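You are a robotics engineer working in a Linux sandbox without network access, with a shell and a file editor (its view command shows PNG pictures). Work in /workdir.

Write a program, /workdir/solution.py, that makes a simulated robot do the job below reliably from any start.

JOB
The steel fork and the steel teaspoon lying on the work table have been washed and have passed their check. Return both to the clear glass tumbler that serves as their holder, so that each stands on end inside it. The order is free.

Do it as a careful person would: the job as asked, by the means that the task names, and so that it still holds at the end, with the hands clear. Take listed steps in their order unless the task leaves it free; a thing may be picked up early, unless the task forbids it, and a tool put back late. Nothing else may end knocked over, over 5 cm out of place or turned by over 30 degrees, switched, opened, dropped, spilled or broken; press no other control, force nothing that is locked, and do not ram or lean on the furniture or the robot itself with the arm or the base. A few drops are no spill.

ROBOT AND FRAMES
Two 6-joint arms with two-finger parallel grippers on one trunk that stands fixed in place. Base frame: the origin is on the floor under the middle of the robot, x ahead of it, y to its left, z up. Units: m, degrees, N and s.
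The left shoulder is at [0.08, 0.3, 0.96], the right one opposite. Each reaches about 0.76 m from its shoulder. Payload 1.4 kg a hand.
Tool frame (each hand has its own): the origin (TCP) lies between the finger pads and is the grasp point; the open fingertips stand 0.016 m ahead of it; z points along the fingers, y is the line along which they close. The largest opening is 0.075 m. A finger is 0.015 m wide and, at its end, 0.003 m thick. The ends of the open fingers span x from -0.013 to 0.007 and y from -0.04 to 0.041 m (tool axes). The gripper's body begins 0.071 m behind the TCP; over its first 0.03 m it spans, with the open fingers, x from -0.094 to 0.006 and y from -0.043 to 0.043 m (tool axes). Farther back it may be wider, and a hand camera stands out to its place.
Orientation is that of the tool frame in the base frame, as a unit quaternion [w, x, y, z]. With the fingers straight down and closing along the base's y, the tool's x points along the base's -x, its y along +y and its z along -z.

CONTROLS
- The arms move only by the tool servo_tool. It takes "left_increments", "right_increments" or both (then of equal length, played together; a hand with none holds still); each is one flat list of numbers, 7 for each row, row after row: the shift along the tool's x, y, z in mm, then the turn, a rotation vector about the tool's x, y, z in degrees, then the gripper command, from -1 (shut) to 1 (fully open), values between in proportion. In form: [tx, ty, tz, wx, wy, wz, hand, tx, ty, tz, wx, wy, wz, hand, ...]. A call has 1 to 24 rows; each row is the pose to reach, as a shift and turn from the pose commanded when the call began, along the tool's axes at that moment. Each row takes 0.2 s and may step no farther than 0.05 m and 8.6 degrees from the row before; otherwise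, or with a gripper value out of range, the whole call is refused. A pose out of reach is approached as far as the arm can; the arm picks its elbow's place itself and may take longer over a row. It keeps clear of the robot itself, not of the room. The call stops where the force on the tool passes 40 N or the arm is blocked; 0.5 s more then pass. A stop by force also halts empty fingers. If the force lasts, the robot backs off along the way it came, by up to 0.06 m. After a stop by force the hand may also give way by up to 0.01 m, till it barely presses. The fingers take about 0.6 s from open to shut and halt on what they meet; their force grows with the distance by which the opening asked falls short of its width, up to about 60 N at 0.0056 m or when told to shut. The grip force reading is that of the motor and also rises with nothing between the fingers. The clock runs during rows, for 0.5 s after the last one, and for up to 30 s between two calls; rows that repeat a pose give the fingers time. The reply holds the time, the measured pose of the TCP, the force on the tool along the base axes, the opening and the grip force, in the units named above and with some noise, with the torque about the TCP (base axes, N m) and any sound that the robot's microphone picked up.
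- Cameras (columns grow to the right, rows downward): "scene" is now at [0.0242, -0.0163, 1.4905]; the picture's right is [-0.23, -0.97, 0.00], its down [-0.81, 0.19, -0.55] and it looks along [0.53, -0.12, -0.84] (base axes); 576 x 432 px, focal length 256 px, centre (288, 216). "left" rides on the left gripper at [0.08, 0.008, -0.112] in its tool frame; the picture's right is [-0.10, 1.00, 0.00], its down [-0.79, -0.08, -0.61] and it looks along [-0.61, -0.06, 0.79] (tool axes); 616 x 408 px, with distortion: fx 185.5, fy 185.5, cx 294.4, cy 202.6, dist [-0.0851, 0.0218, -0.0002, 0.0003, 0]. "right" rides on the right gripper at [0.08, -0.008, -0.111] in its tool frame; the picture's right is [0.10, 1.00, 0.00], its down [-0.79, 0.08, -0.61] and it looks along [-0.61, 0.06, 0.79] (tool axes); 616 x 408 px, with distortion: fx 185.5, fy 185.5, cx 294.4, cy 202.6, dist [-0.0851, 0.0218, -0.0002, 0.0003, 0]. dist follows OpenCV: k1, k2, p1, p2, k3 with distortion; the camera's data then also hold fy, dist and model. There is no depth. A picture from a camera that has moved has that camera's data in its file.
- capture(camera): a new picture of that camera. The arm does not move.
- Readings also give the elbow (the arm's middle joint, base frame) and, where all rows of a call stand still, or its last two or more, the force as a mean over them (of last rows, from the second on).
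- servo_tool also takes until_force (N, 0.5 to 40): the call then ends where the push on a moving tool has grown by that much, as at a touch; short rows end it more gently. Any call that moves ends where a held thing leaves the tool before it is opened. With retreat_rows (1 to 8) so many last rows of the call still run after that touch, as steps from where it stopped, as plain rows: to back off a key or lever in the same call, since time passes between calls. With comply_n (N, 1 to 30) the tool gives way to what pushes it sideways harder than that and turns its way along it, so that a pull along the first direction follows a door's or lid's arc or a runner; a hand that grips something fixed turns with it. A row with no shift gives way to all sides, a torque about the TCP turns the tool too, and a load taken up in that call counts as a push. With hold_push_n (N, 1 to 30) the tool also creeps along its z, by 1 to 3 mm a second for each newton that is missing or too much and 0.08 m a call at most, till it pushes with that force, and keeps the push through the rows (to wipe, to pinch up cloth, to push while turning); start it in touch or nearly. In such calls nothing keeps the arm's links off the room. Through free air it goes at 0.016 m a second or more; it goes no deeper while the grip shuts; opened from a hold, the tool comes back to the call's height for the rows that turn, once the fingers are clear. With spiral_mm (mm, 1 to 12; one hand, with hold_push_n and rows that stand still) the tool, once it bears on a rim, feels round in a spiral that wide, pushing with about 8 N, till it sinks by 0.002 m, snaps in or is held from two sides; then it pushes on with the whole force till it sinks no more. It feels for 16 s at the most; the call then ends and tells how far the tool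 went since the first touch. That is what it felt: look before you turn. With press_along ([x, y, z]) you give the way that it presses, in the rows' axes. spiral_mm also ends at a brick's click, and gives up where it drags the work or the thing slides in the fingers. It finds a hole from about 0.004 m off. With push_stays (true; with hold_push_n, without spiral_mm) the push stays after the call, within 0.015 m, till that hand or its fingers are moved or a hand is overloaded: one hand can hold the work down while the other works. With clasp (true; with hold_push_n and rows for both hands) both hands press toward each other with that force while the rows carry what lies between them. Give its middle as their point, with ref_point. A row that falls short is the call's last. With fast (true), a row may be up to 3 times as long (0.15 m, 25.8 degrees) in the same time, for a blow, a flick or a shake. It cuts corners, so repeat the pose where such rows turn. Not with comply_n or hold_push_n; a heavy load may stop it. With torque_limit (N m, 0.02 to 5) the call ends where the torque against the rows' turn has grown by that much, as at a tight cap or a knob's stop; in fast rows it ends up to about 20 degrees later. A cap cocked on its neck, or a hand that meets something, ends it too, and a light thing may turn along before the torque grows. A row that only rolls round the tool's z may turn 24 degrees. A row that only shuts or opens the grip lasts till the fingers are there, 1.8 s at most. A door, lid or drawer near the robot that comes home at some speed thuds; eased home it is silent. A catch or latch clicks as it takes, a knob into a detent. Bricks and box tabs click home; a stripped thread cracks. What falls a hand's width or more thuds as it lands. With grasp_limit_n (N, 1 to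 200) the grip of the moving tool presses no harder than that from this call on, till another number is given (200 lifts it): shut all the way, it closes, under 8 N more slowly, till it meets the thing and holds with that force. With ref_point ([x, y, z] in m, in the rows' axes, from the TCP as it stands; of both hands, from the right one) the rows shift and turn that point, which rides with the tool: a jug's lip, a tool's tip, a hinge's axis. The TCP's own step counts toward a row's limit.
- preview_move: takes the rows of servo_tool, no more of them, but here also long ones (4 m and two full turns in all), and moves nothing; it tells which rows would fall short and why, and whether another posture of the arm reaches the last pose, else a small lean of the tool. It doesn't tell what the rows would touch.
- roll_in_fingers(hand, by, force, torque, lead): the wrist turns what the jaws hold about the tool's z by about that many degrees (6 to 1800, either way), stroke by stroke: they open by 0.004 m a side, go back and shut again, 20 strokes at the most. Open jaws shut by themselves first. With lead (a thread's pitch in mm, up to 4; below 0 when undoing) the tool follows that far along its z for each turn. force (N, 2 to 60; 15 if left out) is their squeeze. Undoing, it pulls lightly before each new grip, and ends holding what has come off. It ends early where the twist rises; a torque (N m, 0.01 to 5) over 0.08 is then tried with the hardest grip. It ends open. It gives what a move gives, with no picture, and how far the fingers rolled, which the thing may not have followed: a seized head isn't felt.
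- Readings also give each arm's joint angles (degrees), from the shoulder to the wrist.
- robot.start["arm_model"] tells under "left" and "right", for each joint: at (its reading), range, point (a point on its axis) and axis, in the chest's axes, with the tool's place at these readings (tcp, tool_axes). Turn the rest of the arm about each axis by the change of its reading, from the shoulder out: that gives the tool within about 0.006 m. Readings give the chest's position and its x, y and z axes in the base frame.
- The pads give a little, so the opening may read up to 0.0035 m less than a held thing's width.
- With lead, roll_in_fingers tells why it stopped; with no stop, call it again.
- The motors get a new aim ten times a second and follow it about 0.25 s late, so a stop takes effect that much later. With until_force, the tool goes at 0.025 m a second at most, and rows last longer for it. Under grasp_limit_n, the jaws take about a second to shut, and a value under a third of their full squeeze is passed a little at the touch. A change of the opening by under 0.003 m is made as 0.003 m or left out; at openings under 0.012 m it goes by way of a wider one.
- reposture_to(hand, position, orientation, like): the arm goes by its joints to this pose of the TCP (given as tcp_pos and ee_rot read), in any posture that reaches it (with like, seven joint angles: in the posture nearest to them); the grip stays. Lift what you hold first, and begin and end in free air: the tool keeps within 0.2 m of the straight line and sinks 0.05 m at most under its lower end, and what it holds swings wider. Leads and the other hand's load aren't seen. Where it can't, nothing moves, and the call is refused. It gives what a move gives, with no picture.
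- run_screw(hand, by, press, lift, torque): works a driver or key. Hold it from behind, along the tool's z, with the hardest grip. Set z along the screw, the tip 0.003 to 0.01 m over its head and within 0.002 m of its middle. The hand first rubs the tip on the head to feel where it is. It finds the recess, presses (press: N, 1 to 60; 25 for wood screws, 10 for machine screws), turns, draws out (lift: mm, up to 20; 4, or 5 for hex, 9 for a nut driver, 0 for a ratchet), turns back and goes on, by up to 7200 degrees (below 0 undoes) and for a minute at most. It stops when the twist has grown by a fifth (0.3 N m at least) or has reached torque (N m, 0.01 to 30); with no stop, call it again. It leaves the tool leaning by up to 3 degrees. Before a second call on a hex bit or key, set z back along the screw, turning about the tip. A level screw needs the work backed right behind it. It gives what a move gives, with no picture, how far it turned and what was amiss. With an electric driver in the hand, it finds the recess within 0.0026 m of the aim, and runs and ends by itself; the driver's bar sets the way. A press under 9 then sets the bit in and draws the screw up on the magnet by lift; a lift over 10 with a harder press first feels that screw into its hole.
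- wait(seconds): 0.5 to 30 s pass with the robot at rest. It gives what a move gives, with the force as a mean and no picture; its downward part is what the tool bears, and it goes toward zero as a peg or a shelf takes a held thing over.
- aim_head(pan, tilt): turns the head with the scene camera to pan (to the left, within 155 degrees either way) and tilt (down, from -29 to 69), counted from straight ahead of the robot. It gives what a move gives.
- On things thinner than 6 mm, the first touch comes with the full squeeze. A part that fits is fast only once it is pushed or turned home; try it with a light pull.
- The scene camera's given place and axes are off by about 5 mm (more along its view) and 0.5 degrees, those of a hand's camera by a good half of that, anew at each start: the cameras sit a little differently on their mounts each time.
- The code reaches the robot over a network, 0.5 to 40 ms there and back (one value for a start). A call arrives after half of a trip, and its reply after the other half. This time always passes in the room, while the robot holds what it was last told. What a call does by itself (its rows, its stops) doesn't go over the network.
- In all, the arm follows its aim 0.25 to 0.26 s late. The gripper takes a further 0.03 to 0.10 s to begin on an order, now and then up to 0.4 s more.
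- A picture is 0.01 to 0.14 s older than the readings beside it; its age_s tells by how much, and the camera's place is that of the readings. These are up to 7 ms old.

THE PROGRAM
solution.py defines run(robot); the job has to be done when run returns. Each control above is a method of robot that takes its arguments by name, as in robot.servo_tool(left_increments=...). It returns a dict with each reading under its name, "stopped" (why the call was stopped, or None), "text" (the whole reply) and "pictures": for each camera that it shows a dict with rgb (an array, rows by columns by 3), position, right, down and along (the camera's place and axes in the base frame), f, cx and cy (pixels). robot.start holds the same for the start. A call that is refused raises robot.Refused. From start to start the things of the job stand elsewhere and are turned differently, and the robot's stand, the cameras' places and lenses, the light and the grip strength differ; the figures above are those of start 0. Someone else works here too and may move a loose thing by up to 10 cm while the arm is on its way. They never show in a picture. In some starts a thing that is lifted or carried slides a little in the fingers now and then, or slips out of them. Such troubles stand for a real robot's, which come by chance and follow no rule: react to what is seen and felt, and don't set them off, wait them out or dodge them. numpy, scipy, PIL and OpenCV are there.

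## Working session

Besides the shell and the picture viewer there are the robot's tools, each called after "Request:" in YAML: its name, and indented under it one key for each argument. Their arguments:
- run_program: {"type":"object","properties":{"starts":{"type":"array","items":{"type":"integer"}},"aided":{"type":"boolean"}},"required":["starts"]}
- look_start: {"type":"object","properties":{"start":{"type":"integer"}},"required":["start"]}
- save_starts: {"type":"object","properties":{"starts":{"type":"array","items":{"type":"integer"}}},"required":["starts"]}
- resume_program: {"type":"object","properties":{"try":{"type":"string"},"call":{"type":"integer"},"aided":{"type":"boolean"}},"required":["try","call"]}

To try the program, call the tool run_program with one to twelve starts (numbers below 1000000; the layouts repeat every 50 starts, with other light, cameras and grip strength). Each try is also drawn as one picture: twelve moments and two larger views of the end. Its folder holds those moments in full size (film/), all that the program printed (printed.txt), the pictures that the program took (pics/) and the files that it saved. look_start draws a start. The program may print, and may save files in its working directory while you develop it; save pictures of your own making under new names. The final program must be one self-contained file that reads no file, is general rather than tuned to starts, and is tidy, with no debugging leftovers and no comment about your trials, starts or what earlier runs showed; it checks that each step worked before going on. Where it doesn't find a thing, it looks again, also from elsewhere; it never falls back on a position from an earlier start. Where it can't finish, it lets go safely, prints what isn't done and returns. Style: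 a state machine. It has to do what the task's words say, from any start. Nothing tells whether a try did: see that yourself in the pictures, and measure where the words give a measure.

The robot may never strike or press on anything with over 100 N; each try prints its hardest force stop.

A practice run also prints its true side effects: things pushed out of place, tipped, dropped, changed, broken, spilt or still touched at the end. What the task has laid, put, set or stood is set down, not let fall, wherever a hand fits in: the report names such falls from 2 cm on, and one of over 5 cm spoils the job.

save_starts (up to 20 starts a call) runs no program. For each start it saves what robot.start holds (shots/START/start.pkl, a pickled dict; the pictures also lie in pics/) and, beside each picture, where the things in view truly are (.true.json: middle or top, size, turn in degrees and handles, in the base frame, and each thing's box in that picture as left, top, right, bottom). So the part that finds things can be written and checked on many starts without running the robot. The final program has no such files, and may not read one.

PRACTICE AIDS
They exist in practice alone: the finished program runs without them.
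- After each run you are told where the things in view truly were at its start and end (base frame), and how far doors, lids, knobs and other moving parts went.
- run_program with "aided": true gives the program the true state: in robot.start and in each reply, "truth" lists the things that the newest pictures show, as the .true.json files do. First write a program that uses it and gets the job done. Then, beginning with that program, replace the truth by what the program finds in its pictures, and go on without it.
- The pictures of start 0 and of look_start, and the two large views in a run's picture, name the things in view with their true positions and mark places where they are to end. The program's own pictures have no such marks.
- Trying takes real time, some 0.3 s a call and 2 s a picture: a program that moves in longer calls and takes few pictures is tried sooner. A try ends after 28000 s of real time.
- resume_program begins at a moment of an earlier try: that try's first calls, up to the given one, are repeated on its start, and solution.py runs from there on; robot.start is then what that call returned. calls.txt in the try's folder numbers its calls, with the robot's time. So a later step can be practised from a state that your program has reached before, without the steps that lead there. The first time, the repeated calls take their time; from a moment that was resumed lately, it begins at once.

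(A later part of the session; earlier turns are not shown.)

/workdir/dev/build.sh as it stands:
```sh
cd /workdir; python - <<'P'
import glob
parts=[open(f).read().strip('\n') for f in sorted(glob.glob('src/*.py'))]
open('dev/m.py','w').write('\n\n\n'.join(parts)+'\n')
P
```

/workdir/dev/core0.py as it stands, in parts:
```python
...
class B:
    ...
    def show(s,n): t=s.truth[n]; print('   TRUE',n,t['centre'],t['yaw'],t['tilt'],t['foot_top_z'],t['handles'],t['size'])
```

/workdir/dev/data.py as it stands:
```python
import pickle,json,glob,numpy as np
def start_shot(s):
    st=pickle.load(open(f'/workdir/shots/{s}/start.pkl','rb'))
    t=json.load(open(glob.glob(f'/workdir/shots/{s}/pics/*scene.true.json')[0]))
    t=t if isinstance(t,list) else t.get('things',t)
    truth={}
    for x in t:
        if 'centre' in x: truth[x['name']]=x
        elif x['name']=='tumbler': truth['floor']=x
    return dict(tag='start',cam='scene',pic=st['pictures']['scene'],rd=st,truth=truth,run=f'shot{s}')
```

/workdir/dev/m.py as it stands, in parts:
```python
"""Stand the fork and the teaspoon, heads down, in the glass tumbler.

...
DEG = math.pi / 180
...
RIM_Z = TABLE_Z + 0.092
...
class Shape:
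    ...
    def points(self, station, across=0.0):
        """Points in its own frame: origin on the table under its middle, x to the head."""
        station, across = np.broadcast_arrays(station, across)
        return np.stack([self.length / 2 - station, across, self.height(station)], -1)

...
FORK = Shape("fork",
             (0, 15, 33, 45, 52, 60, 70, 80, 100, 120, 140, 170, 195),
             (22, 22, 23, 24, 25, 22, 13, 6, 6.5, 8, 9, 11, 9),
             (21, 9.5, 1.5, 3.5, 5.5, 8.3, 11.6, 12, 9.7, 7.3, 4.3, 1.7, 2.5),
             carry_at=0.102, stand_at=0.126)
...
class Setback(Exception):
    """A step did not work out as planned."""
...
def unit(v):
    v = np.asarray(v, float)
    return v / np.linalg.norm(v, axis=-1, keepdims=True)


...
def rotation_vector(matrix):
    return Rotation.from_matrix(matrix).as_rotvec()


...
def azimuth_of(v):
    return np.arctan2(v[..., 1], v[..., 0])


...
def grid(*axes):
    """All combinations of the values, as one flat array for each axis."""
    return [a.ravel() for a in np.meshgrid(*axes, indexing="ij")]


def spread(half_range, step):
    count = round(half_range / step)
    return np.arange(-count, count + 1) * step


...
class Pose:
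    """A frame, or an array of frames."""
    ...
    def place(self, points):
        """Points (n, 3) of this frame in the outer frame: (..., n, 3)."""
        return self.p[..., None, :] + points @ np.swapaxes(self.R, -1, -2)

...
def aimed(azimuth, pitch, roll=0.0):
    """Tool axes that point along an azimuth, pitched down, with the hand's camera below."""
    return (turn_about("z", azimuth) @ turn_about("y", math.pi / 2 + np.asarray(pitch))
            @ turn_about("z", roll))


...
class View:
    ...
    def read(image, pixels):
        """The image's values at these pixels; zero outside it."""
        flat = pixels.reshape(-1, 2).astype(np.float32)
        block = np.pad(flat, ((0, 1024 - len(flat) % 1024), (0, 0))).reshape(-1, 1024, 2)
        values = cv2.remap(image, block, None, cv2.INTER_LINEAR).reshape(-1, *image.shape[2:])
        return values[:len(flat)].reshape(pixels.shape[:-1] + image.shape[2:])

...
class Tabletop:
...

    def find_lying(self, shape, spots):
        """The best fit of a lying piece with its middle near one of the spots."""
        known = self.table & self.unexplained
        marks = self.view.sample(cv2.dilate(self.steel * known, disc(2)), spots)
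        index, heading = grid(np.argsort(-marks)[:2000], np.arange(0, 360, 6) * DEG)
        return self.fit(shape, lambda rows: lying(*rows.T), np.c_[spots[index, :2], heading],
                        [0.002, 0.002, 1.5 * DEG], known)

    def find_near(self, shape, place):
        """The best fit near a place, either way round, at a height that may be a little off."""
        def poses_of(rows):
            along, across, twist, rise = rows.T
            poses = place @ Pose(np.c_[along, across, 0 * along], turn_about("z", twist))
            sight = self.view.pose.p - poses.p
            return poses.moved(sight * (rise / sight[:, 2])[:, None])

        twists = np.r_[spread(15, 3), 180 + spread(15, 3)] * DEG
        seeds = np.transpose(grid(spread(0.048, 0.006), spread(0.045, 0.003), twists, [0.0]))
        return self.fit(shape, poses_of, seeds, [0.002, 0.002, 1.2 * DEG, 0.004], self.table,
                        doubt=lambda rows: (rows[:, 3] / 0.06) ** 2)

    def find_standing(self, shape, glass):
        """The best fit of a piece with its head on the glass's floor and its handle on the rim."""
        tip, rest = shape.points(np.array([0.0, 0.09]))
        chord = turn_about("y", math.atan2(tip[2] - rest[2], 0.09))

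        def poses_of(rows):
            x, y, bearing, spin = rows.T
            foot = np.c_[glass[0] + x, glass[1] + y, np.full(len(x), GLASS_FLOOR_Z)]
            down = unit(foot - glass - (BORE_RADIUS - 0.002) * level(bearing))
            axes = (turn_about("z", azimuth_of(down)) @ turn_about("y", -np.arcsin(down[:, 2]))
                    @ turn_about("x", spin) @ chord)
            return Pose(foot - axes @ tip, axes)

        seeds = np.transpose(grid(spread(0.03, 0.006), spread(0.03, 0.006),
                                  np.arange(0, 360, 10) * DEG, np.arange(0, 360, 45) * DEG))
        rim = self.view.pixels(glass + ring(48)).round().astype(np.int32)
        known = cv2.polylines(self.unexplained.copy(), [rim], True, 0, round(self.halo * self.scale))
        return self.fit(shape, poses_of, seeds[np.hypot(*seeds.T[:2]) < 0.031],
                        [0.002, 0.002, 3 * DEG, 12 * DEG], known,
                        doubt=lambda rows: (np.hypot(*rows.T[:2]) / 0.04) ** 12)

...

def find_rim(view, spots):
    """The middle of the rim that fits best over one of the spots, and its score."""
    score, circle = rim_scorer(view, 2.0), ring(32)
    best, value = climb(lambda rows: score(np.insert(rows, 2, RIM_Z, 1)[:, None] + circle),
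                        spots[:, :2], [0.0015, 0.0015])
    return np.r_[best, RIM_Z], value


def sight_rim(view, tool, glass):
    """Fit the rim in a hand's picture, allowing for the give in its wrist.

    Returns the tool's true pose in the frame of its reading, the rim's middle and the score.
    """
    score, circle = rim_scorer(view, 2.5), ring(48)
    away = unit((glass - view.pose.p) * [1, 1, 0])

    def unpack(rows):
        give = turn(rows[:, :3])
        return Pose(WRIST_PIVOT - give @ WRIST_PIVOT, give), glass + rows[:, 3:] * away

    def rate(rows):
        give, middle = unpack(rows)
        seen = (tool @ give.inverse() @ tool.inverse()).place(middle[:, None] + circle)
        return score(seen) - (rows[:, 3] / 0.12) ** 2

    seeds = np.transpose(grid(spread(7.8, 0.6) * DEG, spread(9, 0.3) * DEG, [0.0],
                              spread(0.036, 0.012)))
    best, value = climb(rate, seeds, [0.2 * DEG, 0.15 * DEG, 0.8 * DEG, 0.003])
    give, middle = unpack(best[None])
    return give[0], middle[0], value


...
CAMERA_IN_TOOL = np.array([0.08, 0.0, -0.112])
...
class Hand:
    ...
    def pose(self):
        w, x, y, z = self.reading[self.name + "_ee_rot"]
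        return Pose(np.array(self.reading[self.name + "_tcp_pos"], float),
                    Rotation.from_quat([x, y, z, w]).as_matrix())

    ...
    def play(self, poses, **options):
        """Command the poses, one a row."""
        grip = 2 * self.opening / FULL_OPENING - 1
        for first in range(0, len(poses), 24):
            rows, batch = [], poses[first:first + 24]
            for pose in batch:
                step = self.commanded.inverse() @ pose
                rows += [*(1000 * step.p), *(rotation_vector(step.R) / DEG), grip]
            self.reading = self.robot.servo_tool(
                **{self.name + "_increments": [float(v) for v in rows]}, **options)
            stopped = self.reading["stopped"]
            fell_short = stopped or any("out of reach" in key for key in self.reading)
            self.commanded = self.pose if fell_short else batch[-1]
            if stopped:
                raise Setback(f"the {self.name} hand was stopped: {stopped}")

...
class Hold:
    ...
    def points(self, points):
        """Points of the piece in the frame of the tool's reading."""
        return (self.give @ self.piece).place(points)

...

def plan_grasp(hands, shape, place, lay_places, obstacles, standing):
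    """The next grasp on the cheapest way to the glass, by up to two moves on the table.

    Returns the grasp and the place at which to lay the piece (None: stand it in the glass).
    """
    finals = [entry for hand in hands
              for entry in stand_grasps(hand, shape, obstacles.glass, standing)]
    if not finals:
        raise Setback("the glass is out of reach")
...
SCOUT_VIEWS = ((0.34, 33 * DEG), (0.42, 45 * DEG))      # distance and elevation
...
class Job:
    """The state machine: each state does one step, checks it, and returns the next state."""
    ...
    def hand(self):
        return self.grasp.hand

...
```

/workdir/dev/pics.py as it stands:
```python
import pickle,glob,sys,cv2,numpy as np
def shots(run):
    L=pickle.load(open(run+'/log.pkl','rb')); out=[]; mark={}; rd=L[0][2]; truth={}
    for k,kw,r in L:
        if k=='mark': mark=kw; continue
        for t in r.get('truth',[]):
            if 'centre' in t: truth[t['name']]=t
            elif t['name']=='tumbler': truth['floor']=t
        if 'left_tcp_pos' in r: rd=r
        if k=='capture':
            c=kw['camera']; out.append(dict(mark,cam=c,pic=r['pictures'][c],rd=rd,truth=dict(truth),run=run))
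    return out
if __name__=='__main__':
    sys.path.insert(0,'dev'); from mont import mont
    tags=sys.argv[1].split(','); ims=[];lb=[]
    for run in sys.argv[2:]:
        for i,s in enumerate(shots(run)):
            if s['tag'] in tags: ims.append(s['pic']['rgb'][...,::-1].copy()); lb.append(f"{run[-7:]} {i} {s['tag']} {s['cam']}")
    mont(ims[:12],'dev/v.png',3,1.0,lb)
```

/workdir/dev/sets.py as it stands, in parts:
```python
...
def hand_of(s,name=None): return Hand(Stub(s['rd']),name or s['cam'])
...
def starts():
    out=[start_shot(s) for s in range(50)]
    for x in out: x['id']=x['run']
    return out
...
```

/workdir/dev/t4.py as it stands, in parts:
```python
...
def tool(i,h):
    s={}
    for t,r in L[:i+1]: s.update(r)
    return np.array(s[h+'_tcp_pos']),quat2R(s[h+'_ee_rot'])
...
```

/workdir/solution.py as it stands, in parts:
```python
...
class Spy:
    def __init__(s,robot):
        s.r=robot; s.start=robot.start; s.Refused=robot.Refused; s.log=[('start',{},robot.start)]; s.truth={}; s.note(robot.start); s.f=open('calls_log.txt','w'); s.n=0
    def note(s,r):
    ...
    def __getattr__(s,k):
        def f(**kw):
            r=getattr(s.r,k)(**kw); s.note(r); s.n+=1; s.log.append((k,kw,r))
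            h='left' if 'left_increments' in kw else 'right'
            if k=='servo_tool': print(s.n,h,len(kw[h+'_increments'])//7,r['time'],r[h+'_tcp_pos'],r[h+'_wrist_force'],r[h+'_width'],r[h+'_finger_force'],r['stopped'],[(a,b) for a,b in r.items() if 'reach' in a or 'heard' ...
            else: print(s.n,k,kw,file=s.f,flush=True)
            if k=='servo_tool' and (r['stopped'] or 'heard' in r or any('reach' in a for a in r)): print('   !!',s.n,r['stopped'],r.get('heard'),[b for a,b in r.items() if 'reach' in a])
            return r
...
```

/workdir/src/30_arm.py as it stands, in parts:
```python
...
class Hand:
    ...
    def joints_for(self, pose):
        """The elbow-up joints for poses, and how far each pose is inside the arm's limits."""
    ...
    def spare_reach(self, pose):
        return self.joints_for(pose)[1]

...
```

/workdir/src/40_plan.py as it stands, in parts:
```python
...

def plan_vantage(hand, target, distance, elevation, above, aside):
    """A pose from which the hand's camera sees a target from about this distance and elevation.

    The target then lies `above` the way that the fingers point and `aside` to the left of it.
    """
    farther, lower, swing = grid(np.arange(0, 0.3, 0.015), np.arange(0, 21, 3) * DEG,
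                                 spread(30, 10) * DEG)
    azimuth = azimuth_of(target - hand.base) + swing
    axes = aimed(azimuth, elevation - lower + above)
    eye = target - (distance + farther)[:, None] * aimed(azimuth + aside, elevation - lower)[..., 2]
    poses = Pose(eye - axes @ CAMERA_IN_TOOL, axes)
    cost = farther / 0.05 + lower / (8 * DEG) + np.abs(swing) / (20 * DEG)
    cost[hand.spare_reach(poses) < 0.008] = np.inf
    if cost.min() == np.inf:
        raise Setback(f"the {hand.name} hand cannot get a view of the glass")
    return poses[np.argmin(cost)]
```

View /workdir/dev/v.png

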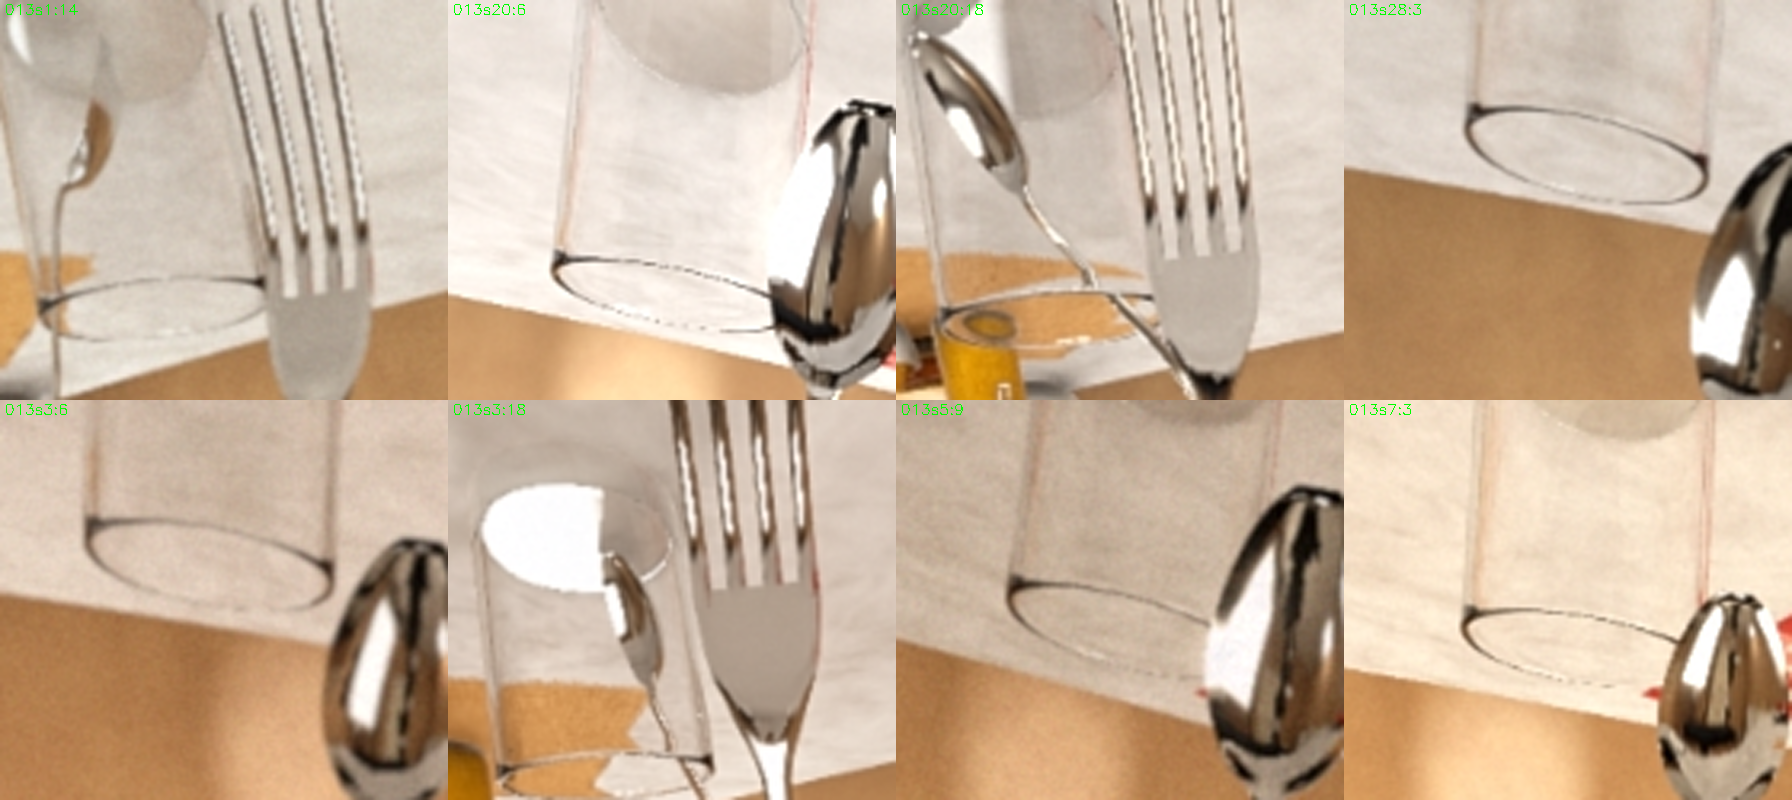

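```bash
cd /workdir && python - <<'E'
import re
s=open('src/40_plan.py').read()
i=s.index('def plan_vantage')
s=s[:i]+'''def plan_vantage(hand, target, distance, elevation, above, aside):
    """A pose from which the hand's camera sees a target from about this distance and elevation.

    The target then lies about `above` the way that the fingers point and `aside` to its left.
    """
    farther, flatter, raised, swing = grid(np.arange(0, 0.45, 0.01), np.arange(0, 0.65, 0.05),
                                           np.arange(0, 8, 3.5) * DEG, spread(40, 10) * DEG)
    azimuth, elevation = azimuth_of(target - hand.base) + swing, elevation * (1 - flatter)
    axes = aimed(azimuth, elevation + above - raised)
    eye = target - (distance + farther)[:, None] * aimed(azimuth + aside, elevation)[..., 2]
    poses = Pose(eye - axes @ CAMERA_IN_TOOL, axes)
    cost = ((farther / 0.05) ** 2 + (flatter / 0.25) ** 2 + (raised / (7 * DEG)) ** 2
            + (swing / (22 * DEG)) ** 2)
    cost[hand.spare_reach(poses) < 0.004] = np.inf
    if cost.min() == np.inf:
        raise Setback(f"the {hand.name} hand cannot get a view of the glass")
    return poses[np.argmin(cost)]
'''
open('src/40_plan.py','w').write(s)
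E
sh dev/build.sh; cd dev; cat > t20.py <<'E'
from sets import *
for s in starts():
    hands=[hand_of(s,'left'),hand_of(s,'right')]; g=np.r_[s['truth']['floor']['top'][:2],RIM_Z]; out=f"{s['id']} {g[:2]}"
    for h in hands:
        try:
            vs=[plan_vantage(h,g,0.225,e*DEG,4*DEG,sd*h.side*26*DEG) for sd,e in((1,32),(-1,32))]+[plan_vantage(h,g,d,e,14*DEG,0) for d,e in SCOUT_VIEWS]
            eyes=[v.place(CAMERA_IN_TOOL[None])[0]-g for v in vs]
            out+=f"   {h.name[0]}:"+' '.join(f"{np.linalg.norm(e)*100:.0f}/{np.arcsin(unit(e)[2])/DEG:.0f}/{-np.arcsin(v.R[2,2])/DEG:.0f}/{h.joints_for(v)[0][4]/DEG:.0f}" for e,v in zip(eyes,vs))
        except Setback as e: out+=' '+str(e)
    print(out,flush=True)
E
python t20.py | sort -k2
```

```text
shot2 [ 0.543 -0.05 ]   l:22/32/36/8 22/32/36/-8 34/33/47/0 42/34/48/0   r:22/32/36/-9 22/32/36/9 34/33/47/0 42/36/47/-0
shot21 [ 0.569 -0.063]   l:22/29/33/9 23/29/33/-9 34/33/47/-0 42/34/44/-0   r:22/32/36/-9 22/32/36/9 34/33/47/0 42/36/47/0
shot11 [ 0.572 -0.036]   l:22/30/34/9 22/30/34/-9 34/33/47/0 42/34/48/0   r:22/32/36/-9 22/32/36/9 34/33/47/0 42/34/48/-0
shot5 [ 0.589 -0.059]   l:24/30/34/-2 24/30/34/2 34/31/45/-0 42/32/46/-0   r:22/32/36/-9 22/32/36/9 34/33/47/0 42/34/48/0
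shot23 [ 0.6   -0.061]   l:22/29/33/-3 23/29/33/3 35/31/45/0 42/32/46/0   r:22/32/36/-9 22/32/36/9 34/33/47/0 42/34/48/-0
shot0 [ 0.61  -0.175]   l:25/22/23/-2 26/22/23/2 35/25/39/0 42/27/41/0   r:22/32/36/-9 22/32/36/9 34/33/47/-0 42/36/47/-0
shot20 [ 0.662 -0.044]   l:24/26/26/-3 24/26/26/3 36/28/42/-0 42/29/43/-0   r:23/29/33/2 24/29/33/-2 34/30/44/-0 42/32/46/-0
shot3 [ 0.675 -0.137]   l:25/19/20/-3 25/19/20/3 35/23/34/-0 42/25/39/-0   r:24/29/33/-9 24/29/33/9 34/31/45/-0 42/32/46/-0
shot43 [ 0.683 -0.057]   l:26/24/24/-2 25/24/24/2 35/26/37/-0 42/27/41/-0   r:24/27/31/2 24/27/31/-2 35/30/44/-0 42/32/42/0
shot22 [ 0.695 -0.025]   l:24/24/24/-3 24/24/24/3 36/26/40/0 42/27/41/0   r:24/26/26/3 24/26/26/-3 36/28/42/-0 42/29/43/-0
shot46 [ 0.696 -0.045]   l:24/22/23/-3 24/22/23/3 34/25/39/-0 42/27/41/0   r:25/27/28/2 25/27/28/-2 34/28/42/0 42/29/43/0
shot45 [ 0.7   -0.023]   l:26/24/24/-2 25/24/24/2 34/26/37/-0 42/27/41/-0   r:24/26/26/3 25/26/26/-3 34/28/39/0 44/29/43/0
shot29 [ 0.706 -0.109]   l:25/19/20/-16 25/19/20/16 36/23/34/0 43/25/39/0   r:24/27/31/2 24/27/31/-2 34/28/42/0 42/29/43/0
shot6 [ 0.73 -0.08]   l:27/19/20/-2 28/19/20/2 37/23/34/0 44/25/39/0   r:25/26/26/2 26/26/26/-2 34/26/40/0 42/29/40/0
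shot16 [ 0.733 -0.176]   l:28/16/13/-17 28/16/13/17 37/18/29/-0 43/20/34/-0   r:24/27/28/2 24/27/28/-2 34/28/42/-0 42/29/43/0
shot24 [ 0.735 -0.014]   l:26/21/21/-3 25/21/21/3 36/25/35/0 43/27/38/0   r:27/22/23/2 27/22/23/-2 36/25/39/-0 44/27/41/0
shot27 [ 0.735 -0.077]   l:26/19/20/-16 27/19/20/16 35/21/32/-0 42/25/35/0   r:25/24/24/3 25/24/24/-3 36/26/40/-0 42/27/41/-0
shot1 [ 0.736 -0.029]   l:26/19/20/-3 25/19/20/3 36/23/37/-0 42/25/39/-0   r:26/22/23/2 26/22/23/-2 35/25/39/-0 42/27/41/-0
shot44 [ 0.743 -0.021]   l:25/19/20/-3 25/19/20/3 35/23/34/0 42/25/39/-0   r:27/22/23/2 27/22/23/-2 35/25/35/-0 42/27/38/-0
shot31 [ 0.744 -0.062]   l:26/19/20/-16 26/19/20/16 35/21/32/0 42/25/35/0   r:25/22/23/3 25/22/23/-3 35/25/39/-0 42/27/41/-0
shot33 [ 0.749 -0.029]   l:26/19/20/-2 26/19/20/2 36/23/34/-0 43/25/39/0   r:25/21/21/3 25/21/21/-3 35/25/35/0 42/27/38/-0
shot17 [ 0.753 -0.033]   l:28/19/20/-2 28/19/20/2 37/23/34/0 44/25/39/0   r:26/21/21/3 25/21/21/-3 36/25/35/0 43/27/38/0
shot42 [ 0.754 -0.004]   l:25/19/20/-3 26/19/20/3 35/23/34/0 42/25/39/0   r:25/19/20/3 25/19/20/-3 35/23/34/0 42/25/39/0
shot48 [ 0.755 -0.004]   l:26/19/20/-2 27/19/20/2 35/23/34/-0 42/25/39/0   r:25/19/20/3 26/19/20/-3 35/23/34/-0 42/25/39/-0
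shot15 [ 0.761 -0.084]   l:26/18/15/-17 27/18/15/17 36/20/30/-0 44/22/36/0   r:27/22/23/2 27/22/23/-2 36/25/39/-0 44/27/41/-0
shot30 [ 0.764 -0.028]   l:27/18/18/-3 26/18/18/3 35/21/32/-0 43/25/35/-0   r:25/19/20/3 25/19/20/-3 35/23/34/-0 42/25/39/-0
shot18 [ 0.768 -0.087]   l:28/18/15/-17 28/18/15/17 37/20/30/-0 43/23/33/-0   r:25/21/21/3 25/21/21/-3 35/25/35/0 42/27/38/0
shot8 [ 0.771 -0.013]   l:27/18/18/-3 27/18/18/3 35/21/32/0 43/25/35/0   r:26/19/20/17 26/19/20/-17 37/23/34/-0 44/25/39/-0
shot36 [ 0.783 -0.016]   l:28/19/20/-16 28/19/20/16 37/21/32/-0 42/22/36/0   r:26/18/18/3 26/18/18/-3 35/21/32/0 43/25/35/-0
shot28 [ 0.818 -0.214]   l:37/13/10/-17 37/13/10/17 42/13/24/-0 48/18/25/0   r:26/19/20/2 27/19/20/-2 36/23/34/-0 43/25/39/-0
shot14 [0.549 0.105]   l:22/32/36/10 22/32/36/-10 34/33/47/-0 42/36/47/-0   r:24/29/33/-9 24/29/33/9 34/31/45/-0 42/32/46/-0
shot19 [0.554 0.038]   l:22/32/36/9 22/32/36/-9 34/33/47/-0 42/36/47/-0   r:22/32/36/-8 22/32/36/8 34/33/47/0 42/34/48/-0
shot26 [0.585 0.145]   l:22/32/36/9 22/32/36/-9 34/33/47/0 42/36/47/0   r:22/26/26/3 23/26/26/-3 35/28/42/0 42/29/43/-0
shot49 [0.588 0.108]   l:22/32/36/9 22/32/36/-9 34/33/47/0 42/36/47/0   r:24/27/31/2 24/27/31/-2 34/30/44/-0 42/32/42/-0
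shot4 [0.606 0.1  ]   l:22/32/36/9 22/32/36/-9 34/33/47/0 42/34/48/0   r:22/27/28/3 23/27/28/-3 34/28/42/0 42/29/43/0
shot13 [0.614 0.146]   l:22/32/36/9 22/32/36/-9 34/33/47/0 42/34/48/0   r:24/24/24/3 25/24/24/-3 36/26/40/-0 42/27/41/0
shot39 [0.616 0.095]   l:22/32/36/8 22/32/36/-8 34/33/47/0 42/34/48/0   r:24/26/30/3 24/26/30/-3 34/28/42/0 42/29/43/0
shot38 [0.643 0.026]   l:23/27/31/9 22/27/31/-9 34/31/45/0 42/32/46/0   r:24/27/31/2 24/27/31/-2 35/30/44/-0 42/32/42/-0
shot40 [0.646 0.183]   l:22/32/36/8 22/32/36/-8 34/33/47/0 42/34/48/0   r:26/19/20/2 26/19/20/-2 35/23/34/-0 42/25/39/-0
shot34 [0.684 0.147]   l:22/27/31/9 22/27/31/-9 34/31/45/0 42/32/46/0   r:25/19/20/17 25/19/20/-17 37/23/34/-0 44/25/39/-0
shot32 [0.695 0.055]   l:24/27/28/-3 24/27/28/3 34/28/42/0 42/29/43/0   r:26/22/23/2 25/22/23/-2 35/25/39/0 42/27/41/0
shot10 [0.698 0.114]   l:24/27/31/-2 24/27/31/2 34/30/44/0 42/32/42/-0   r:27/19/20/2 26/19/20/-2 36/23/34/-0 42/25/39/-0
shot9 [0.702 0.081]   l:24/27/28/-3 24/27/28/3 34/28/42/0 42/29/43/-0   r:26/21/21/2 26/21/21/-2 35/23/37/-0 44/27/38/0
shot37 [0.704 0.077]   l:24/27/28/-3 24/27/28/3 34/28/42/0 42/29/43/0   r:27/21/21/2 26/21/21/-2 36/25/35/0 44/27/38/0
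shot12 [0.709 0.026]   l:26/26/26/-2 26/26/26/2 34/26/40/0 42/29/40/0   r:26/22/23/2 25/22/23/-2 35/25/39/0 42/27/41/0
shot47 [0.719 0.055]   l:25/26/26/-2 26/26/26/2 34/26/40/0 42/29/40/-0   r:26/21/21/2 26/21/21/-2 36/23/37/-0 45/27/38/-0
shot25 [0.723 0.047]   l:25/24/24/-3 25/24/24/3 35/26/40/0 44/29/40/0   r:26/21/21/2 26/21/21/-2 36/23/37/-0 45/27/38/-0
shot35 [0.735 0.023]   l:26/22/23/-2 26/22/23/2 36/25/39/0 43/27/41/0   r:26/21/21/2 27/21/21/-2 36/23/37/-0 45/27/38/-0
shot7 [0.746 0.001]   l:26/21/21/-2 26/21/21/2 36/23/37/0 45/27/38/-0   r:26/21/21/2 26/21/21/-2 36/23/37/-0 45/27/38/0
shot41 [0.76  0.021]   l:25/19/20/-3 25/19/20/3 34/23/34/-0 42/25/39/0   r:28/19/20/2 28/19/20/-2 37/23/34/0 44/25/39/0
```

```bash
cd /workdir && cat > dev/spy2.py <<'E'
import pickle, time
np.set_printoptions(precision=3,suppress=True,linewidth=200)
TR=None
def tr(*a): print(*a,file=TR,flush=True)
def mm(v): return (np.asarray(v)*1000).round().astype(int)
class Spy:
    def __init__(s,robot):
        s.r=robot; s.start=robot.start; s.Refused=robot.Refused; s.log=[('start',{},robot.start)]; s.truth={}; s.note(robot.start); s.f=open('calls_log.txt','w'); s.n=0; s.t=0
    def note(s,r):
        s.t=r.get('time',getattr(s,'t',0))
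        for t in r.get('truth',[]):
            if 'centre' in t: s.truth[t['name']]=t
            elif t['name']=='tumbler': s.truth['floor']=t
    def __getattr__(s,k):
        def f(**kw):
            r=getattr(s.r,k)(**kw); s.note(r); s.n+=1; s.log.append((k,kw,r))
            h='left' if 'left_increments' in kw else 'right'
            if k=='servo_tool': print(s.n,h,len(kw[h+'_increments'])//7,r['time'],r[h+'_tcp_pos'],r[h+'_wrist_force'],r[h+'_width'],r[h+'_finger_force'],r['stopped'],[(a,b) for a,b in r.items() if 'reach' in a or 'heard' in a],[(n[0],t['centre'],t['yaw'],t['tilt'],t['foot_top_z']) for n,t in s.truth.items() if n in('fork','teaspoon')],s.truth.get('floor',{}).get('top'),file=s.f,flush=True)
            else: print(s.n,k,kw,file=s.f,flush=True)
            if k=='servo_tool' and (r['stopped'] or 'heard' in r or any('reach' in a for a in r)): tr('   !!',s.n,r['stopped'],r.get('heard'),[b for a,b in r.items() if 'reach' in a])
            return r
        return f
def _wrap(owner,name,show):
    old=getattr(owner,name) if owner else globals()[name]
    def new(*a,**k):
        t=time.time(); r=old(*a,**k); show(r,a,time.time()-t); return r
    new.__name__=name
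    if owner: setattr(owner,name,new)
    else: globals()[name]=new
def run(robot):
    global TR; TR=open('trace.txt','w'); R=Spy(robot); T=R.truth; cur=['']
    def tg(): return np.r_[T['floor']['top'][:2],RIM_Z] if 'floor' in T else np.zeros(3)
    def perr(sh,pose):
        t=T.get(sh.name); c=pose.place(np.array([[0,0,0.011 if sh is FORK else 0.007]]))[0]
        return f"at {c} hd {azimuth_of(pose.R[:,0])/DEG:.0f}"+(f" err {mm(c-t['centre'])} yaw {t['yaw']} tilt {t['tilt']} z {t['foot_top_z']}" if t else '')
    for n in('find_lying','find_near','find_standing'):
        _wrap(Tabletop,n,lambda r,a,t,n=n: tr(f"      {n} {a[1].name} {r[1]:.2f} {perr(a[1],r[0])}"))
    _wrap(None,'find_rim',lambda r,a,t: tr(f"      find_rim {r[1]:.2f} {mm(r[0]-tg())[:2]}"))
    _wrap(None,'sight_rim',lambda r,a,t: tr(f"      sight_rim {r[2]:.2f} give {(rotation_vector(r[0].R)/DEG).round(1)} glass {mm(r[1]-tg())[:2]}"))
    _wrap(None,'plan_grasp',lambda r,a,t: tr(f"      grasp {r[0].hand.name} z {r[0].tool.R[:,2].round(2)} side {r[0].tool.R[0,0]:.0f} lay",None if r[1] is None else (r[1].p,round(azimuth_of(r[1].R[:,0])/DEG)),f"{t:.1f}s"))
    J=Job(R)
    def rel():
        if J.hold is None or J.shape.name not in T: return ''
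        c=J.hand.pose.place(J.hold.points(np.array([[0,0,0.011 if J.shape is FORK else 0.007]])))[0]; t=T[J.shape.name]
        return f"true-model {mm((t['centre']-tg())-(c-J.glass))} z {t['foot_top_z']}"
    look=J.look
    def look2(camera):
        h=J.hold
        R.log.append(('mark',dict(tag=cur[0],shape=J.shape and J.shape.name,glass=J.glass,scene_glass=J.glass_in_scene,hand=J.grasp and J.hand.name,station=h and h.station,piece=h and (h.piece.p,h.piece.R),
            places={k.name:(v.p,v.R) for k,v in J.places.items()},in_glass={k.name:(v.p,v.R) for k,v in J.in_glass.items()}),{}))
        tr(f"    look {camera} call {R.n+1}",rel() if cur[0]=='insert' else ''); return look(camera)
    J.look=look2
    for name in 'rise survey scout plan approach pinch lay sight insert release recover give_up finish report'.split():
        def mk(name,old):
            def new():
                cur[0]=name; tr(f"{name} call {R.n} t {R.t:.0f}",(f"gap {J.hand.gap*1000:.1f}" if J.hold else ''),rel() if name in('insert','release') else '',f"cost {J.insertion.cost:.1f}" if name=='insert' else '')
                if name=='release': R.log.append(('mark',dict(tag='release',rd=J.hand.reading,truth=dict(T)),{}))
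                try: return old()
                except Exception as e: tr('  SETBACK',repr(e)); raise
            new.__name__=name; return new
        setattr(J,name,mk(name,getattr(J,name)))
    try: J.run()
    finally:
        pickle.dump(R.log,open('log.pkl','wb')); tr('END',R.n,R.t,[(n,mm(t['centre']-tg()),t['foot_top_z']) for n,t in T.items() if n in('fork','teaspoon')])
E
cat > dev/mk.sh <<'E'
cd /workdir; sh dev/build.sh; cat dev/m.py dev/spy2.py > solution.py; python -c "import ast;ast.parse(open('solution.py').read())"
E
sh dev/mk.sh
```

```text
(no output)
```

Request:
run_program:
  starts: [50,57]
  aided: true

```text
start 50: the program ran to its end; ended at 285 s after 175 calls; force stops 0; side effects: none; picture: runs/014_start50/film.png
truly, at the start (base frame, m): fork middle [0.432, -0.012, 0.911], turned -110.0 degrees; tumbler top [0.61, -0.175, 0.912], turned 93.0 degrees; teaspoon middle [0.413, -0.211, 0.907], turned -147.0 degrees; tumbler middle [0.61, -0.175, 0.946], turned 93.0 degrees; cutlery drawer middle [0.556, 0.027, 0.768], slid to 0.0 (shut 0.0, open 0.34); utensil drawer middle [0.556, -0.55, 0.768], slid to 0.0 (shut 0.0, open 0.34)
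truly, at the end (base frame, m): fork middle [0.588, -0.15, 0.989], turned -47.0 degrees; tumbler top [0.61, -0.175, 0.912], turned 93.0 degrees; teaspoon middle [0.602, -0.189, 0.966], turned 83.0 degrees; utensil drawer middle [0.556, -0.55, 0.768], slid to 0.0 (shut 0.0, open 0.34)
truly, parts that move: cutlery drawer slides from 0 (shut) to 340 (open) mm: 0 at the start, 0 to 0 on the way, 0 at the end; utensil drawer slides from 0 (shut) to 340 (open) mm: 0 at the start, 0 to 0 on the way, 0 at the end; wire clamp lever turns from 0 (shut) to 155 (open) degrees: -0 at the start, -0 to -0 on the way, -0 at the end; wooden jar lid turns from 0 (shut) to 125 (open) degrees: -0 at the start, -0 to -0 on the way, -0 at the end; wire clamp bow slides from 0 (shut) to 9 (open) mm: 1.5 at the start, 1.5 to 1.5 on the way, 1.5 at the end; wire clamp loop turns from 0 (shut) to 235 (open) degrees: -0.3 at the start, -0.3 to -0.3 on the way, -0.3 at the end
Setback in step 'sight': the right hand was stopped: stopped in row 2 (right hand): the held thing left the tool; the commanded pose is now the measured one
Setback in step 'sight': the left hand was stopped: stopped in row 11 (left hand): the held thing left the tool; the commanded pose is now the measured one
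Setback in step 'insert': the fork met something on its way down
The teaspoon stands in the glass.
Not confirmed: the fork was let go in the glass but is not seen there.

start 57: the program ran to its end; ended at 149 s after 96 calls; force stops 0; side effects: none; picture: runs/014_start57/film.png
truly, at the start (base frame, m): fork middle [0.524, 0.22, 0.911], turned -121.0 degrees; tumbler top [0.746, 0.001, 0.912], turned -32.0 degrees; teaspoon middle [0.573, -0.238, 0.907], turned -71.0 degrees; utensil drawer middle [0.656, -0.5, 0.768], slid to 0.0 (shut 0.0, open 0.34); cutlery drawer middle [0.656, 0.077, 0.768], slid to 0.0 (shut 0.0, open 0.34)
truly, at the end (base frame, m): fork middle [0.779, 0.002, 0.991], turned -167.0 degrees; tumbler top [0.747, 0.0, 0.912], turned -31.0 degrees; teaspoon middle [0.726, -0.003, 0.97], turned 52.0 degrees
truly, parts that move: utensil drawer slides from 0 (shut) to 340 (open) mm: 0 at the start, 0 to 0 on the way, 0 at the end; cutlery drawer slides from 0 (shut) to 340 (open) mm: 0 at the start, 0 to 0 on the way, 0 at the end; wooden jar lid turns from 0 (shut) to 125 (open) degrees: -0 at the start, -0 to -0 on the way, -0 at the end; wire clamp lever turns from 0 (shut) to 155 (open) degrees: -0 at the start, -0 to -0 on the way, -0 at the end
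Setback in step 'insert': the fork met something on its way down
The teaspoon stands in the glass.
The fork stands in the glass.
```

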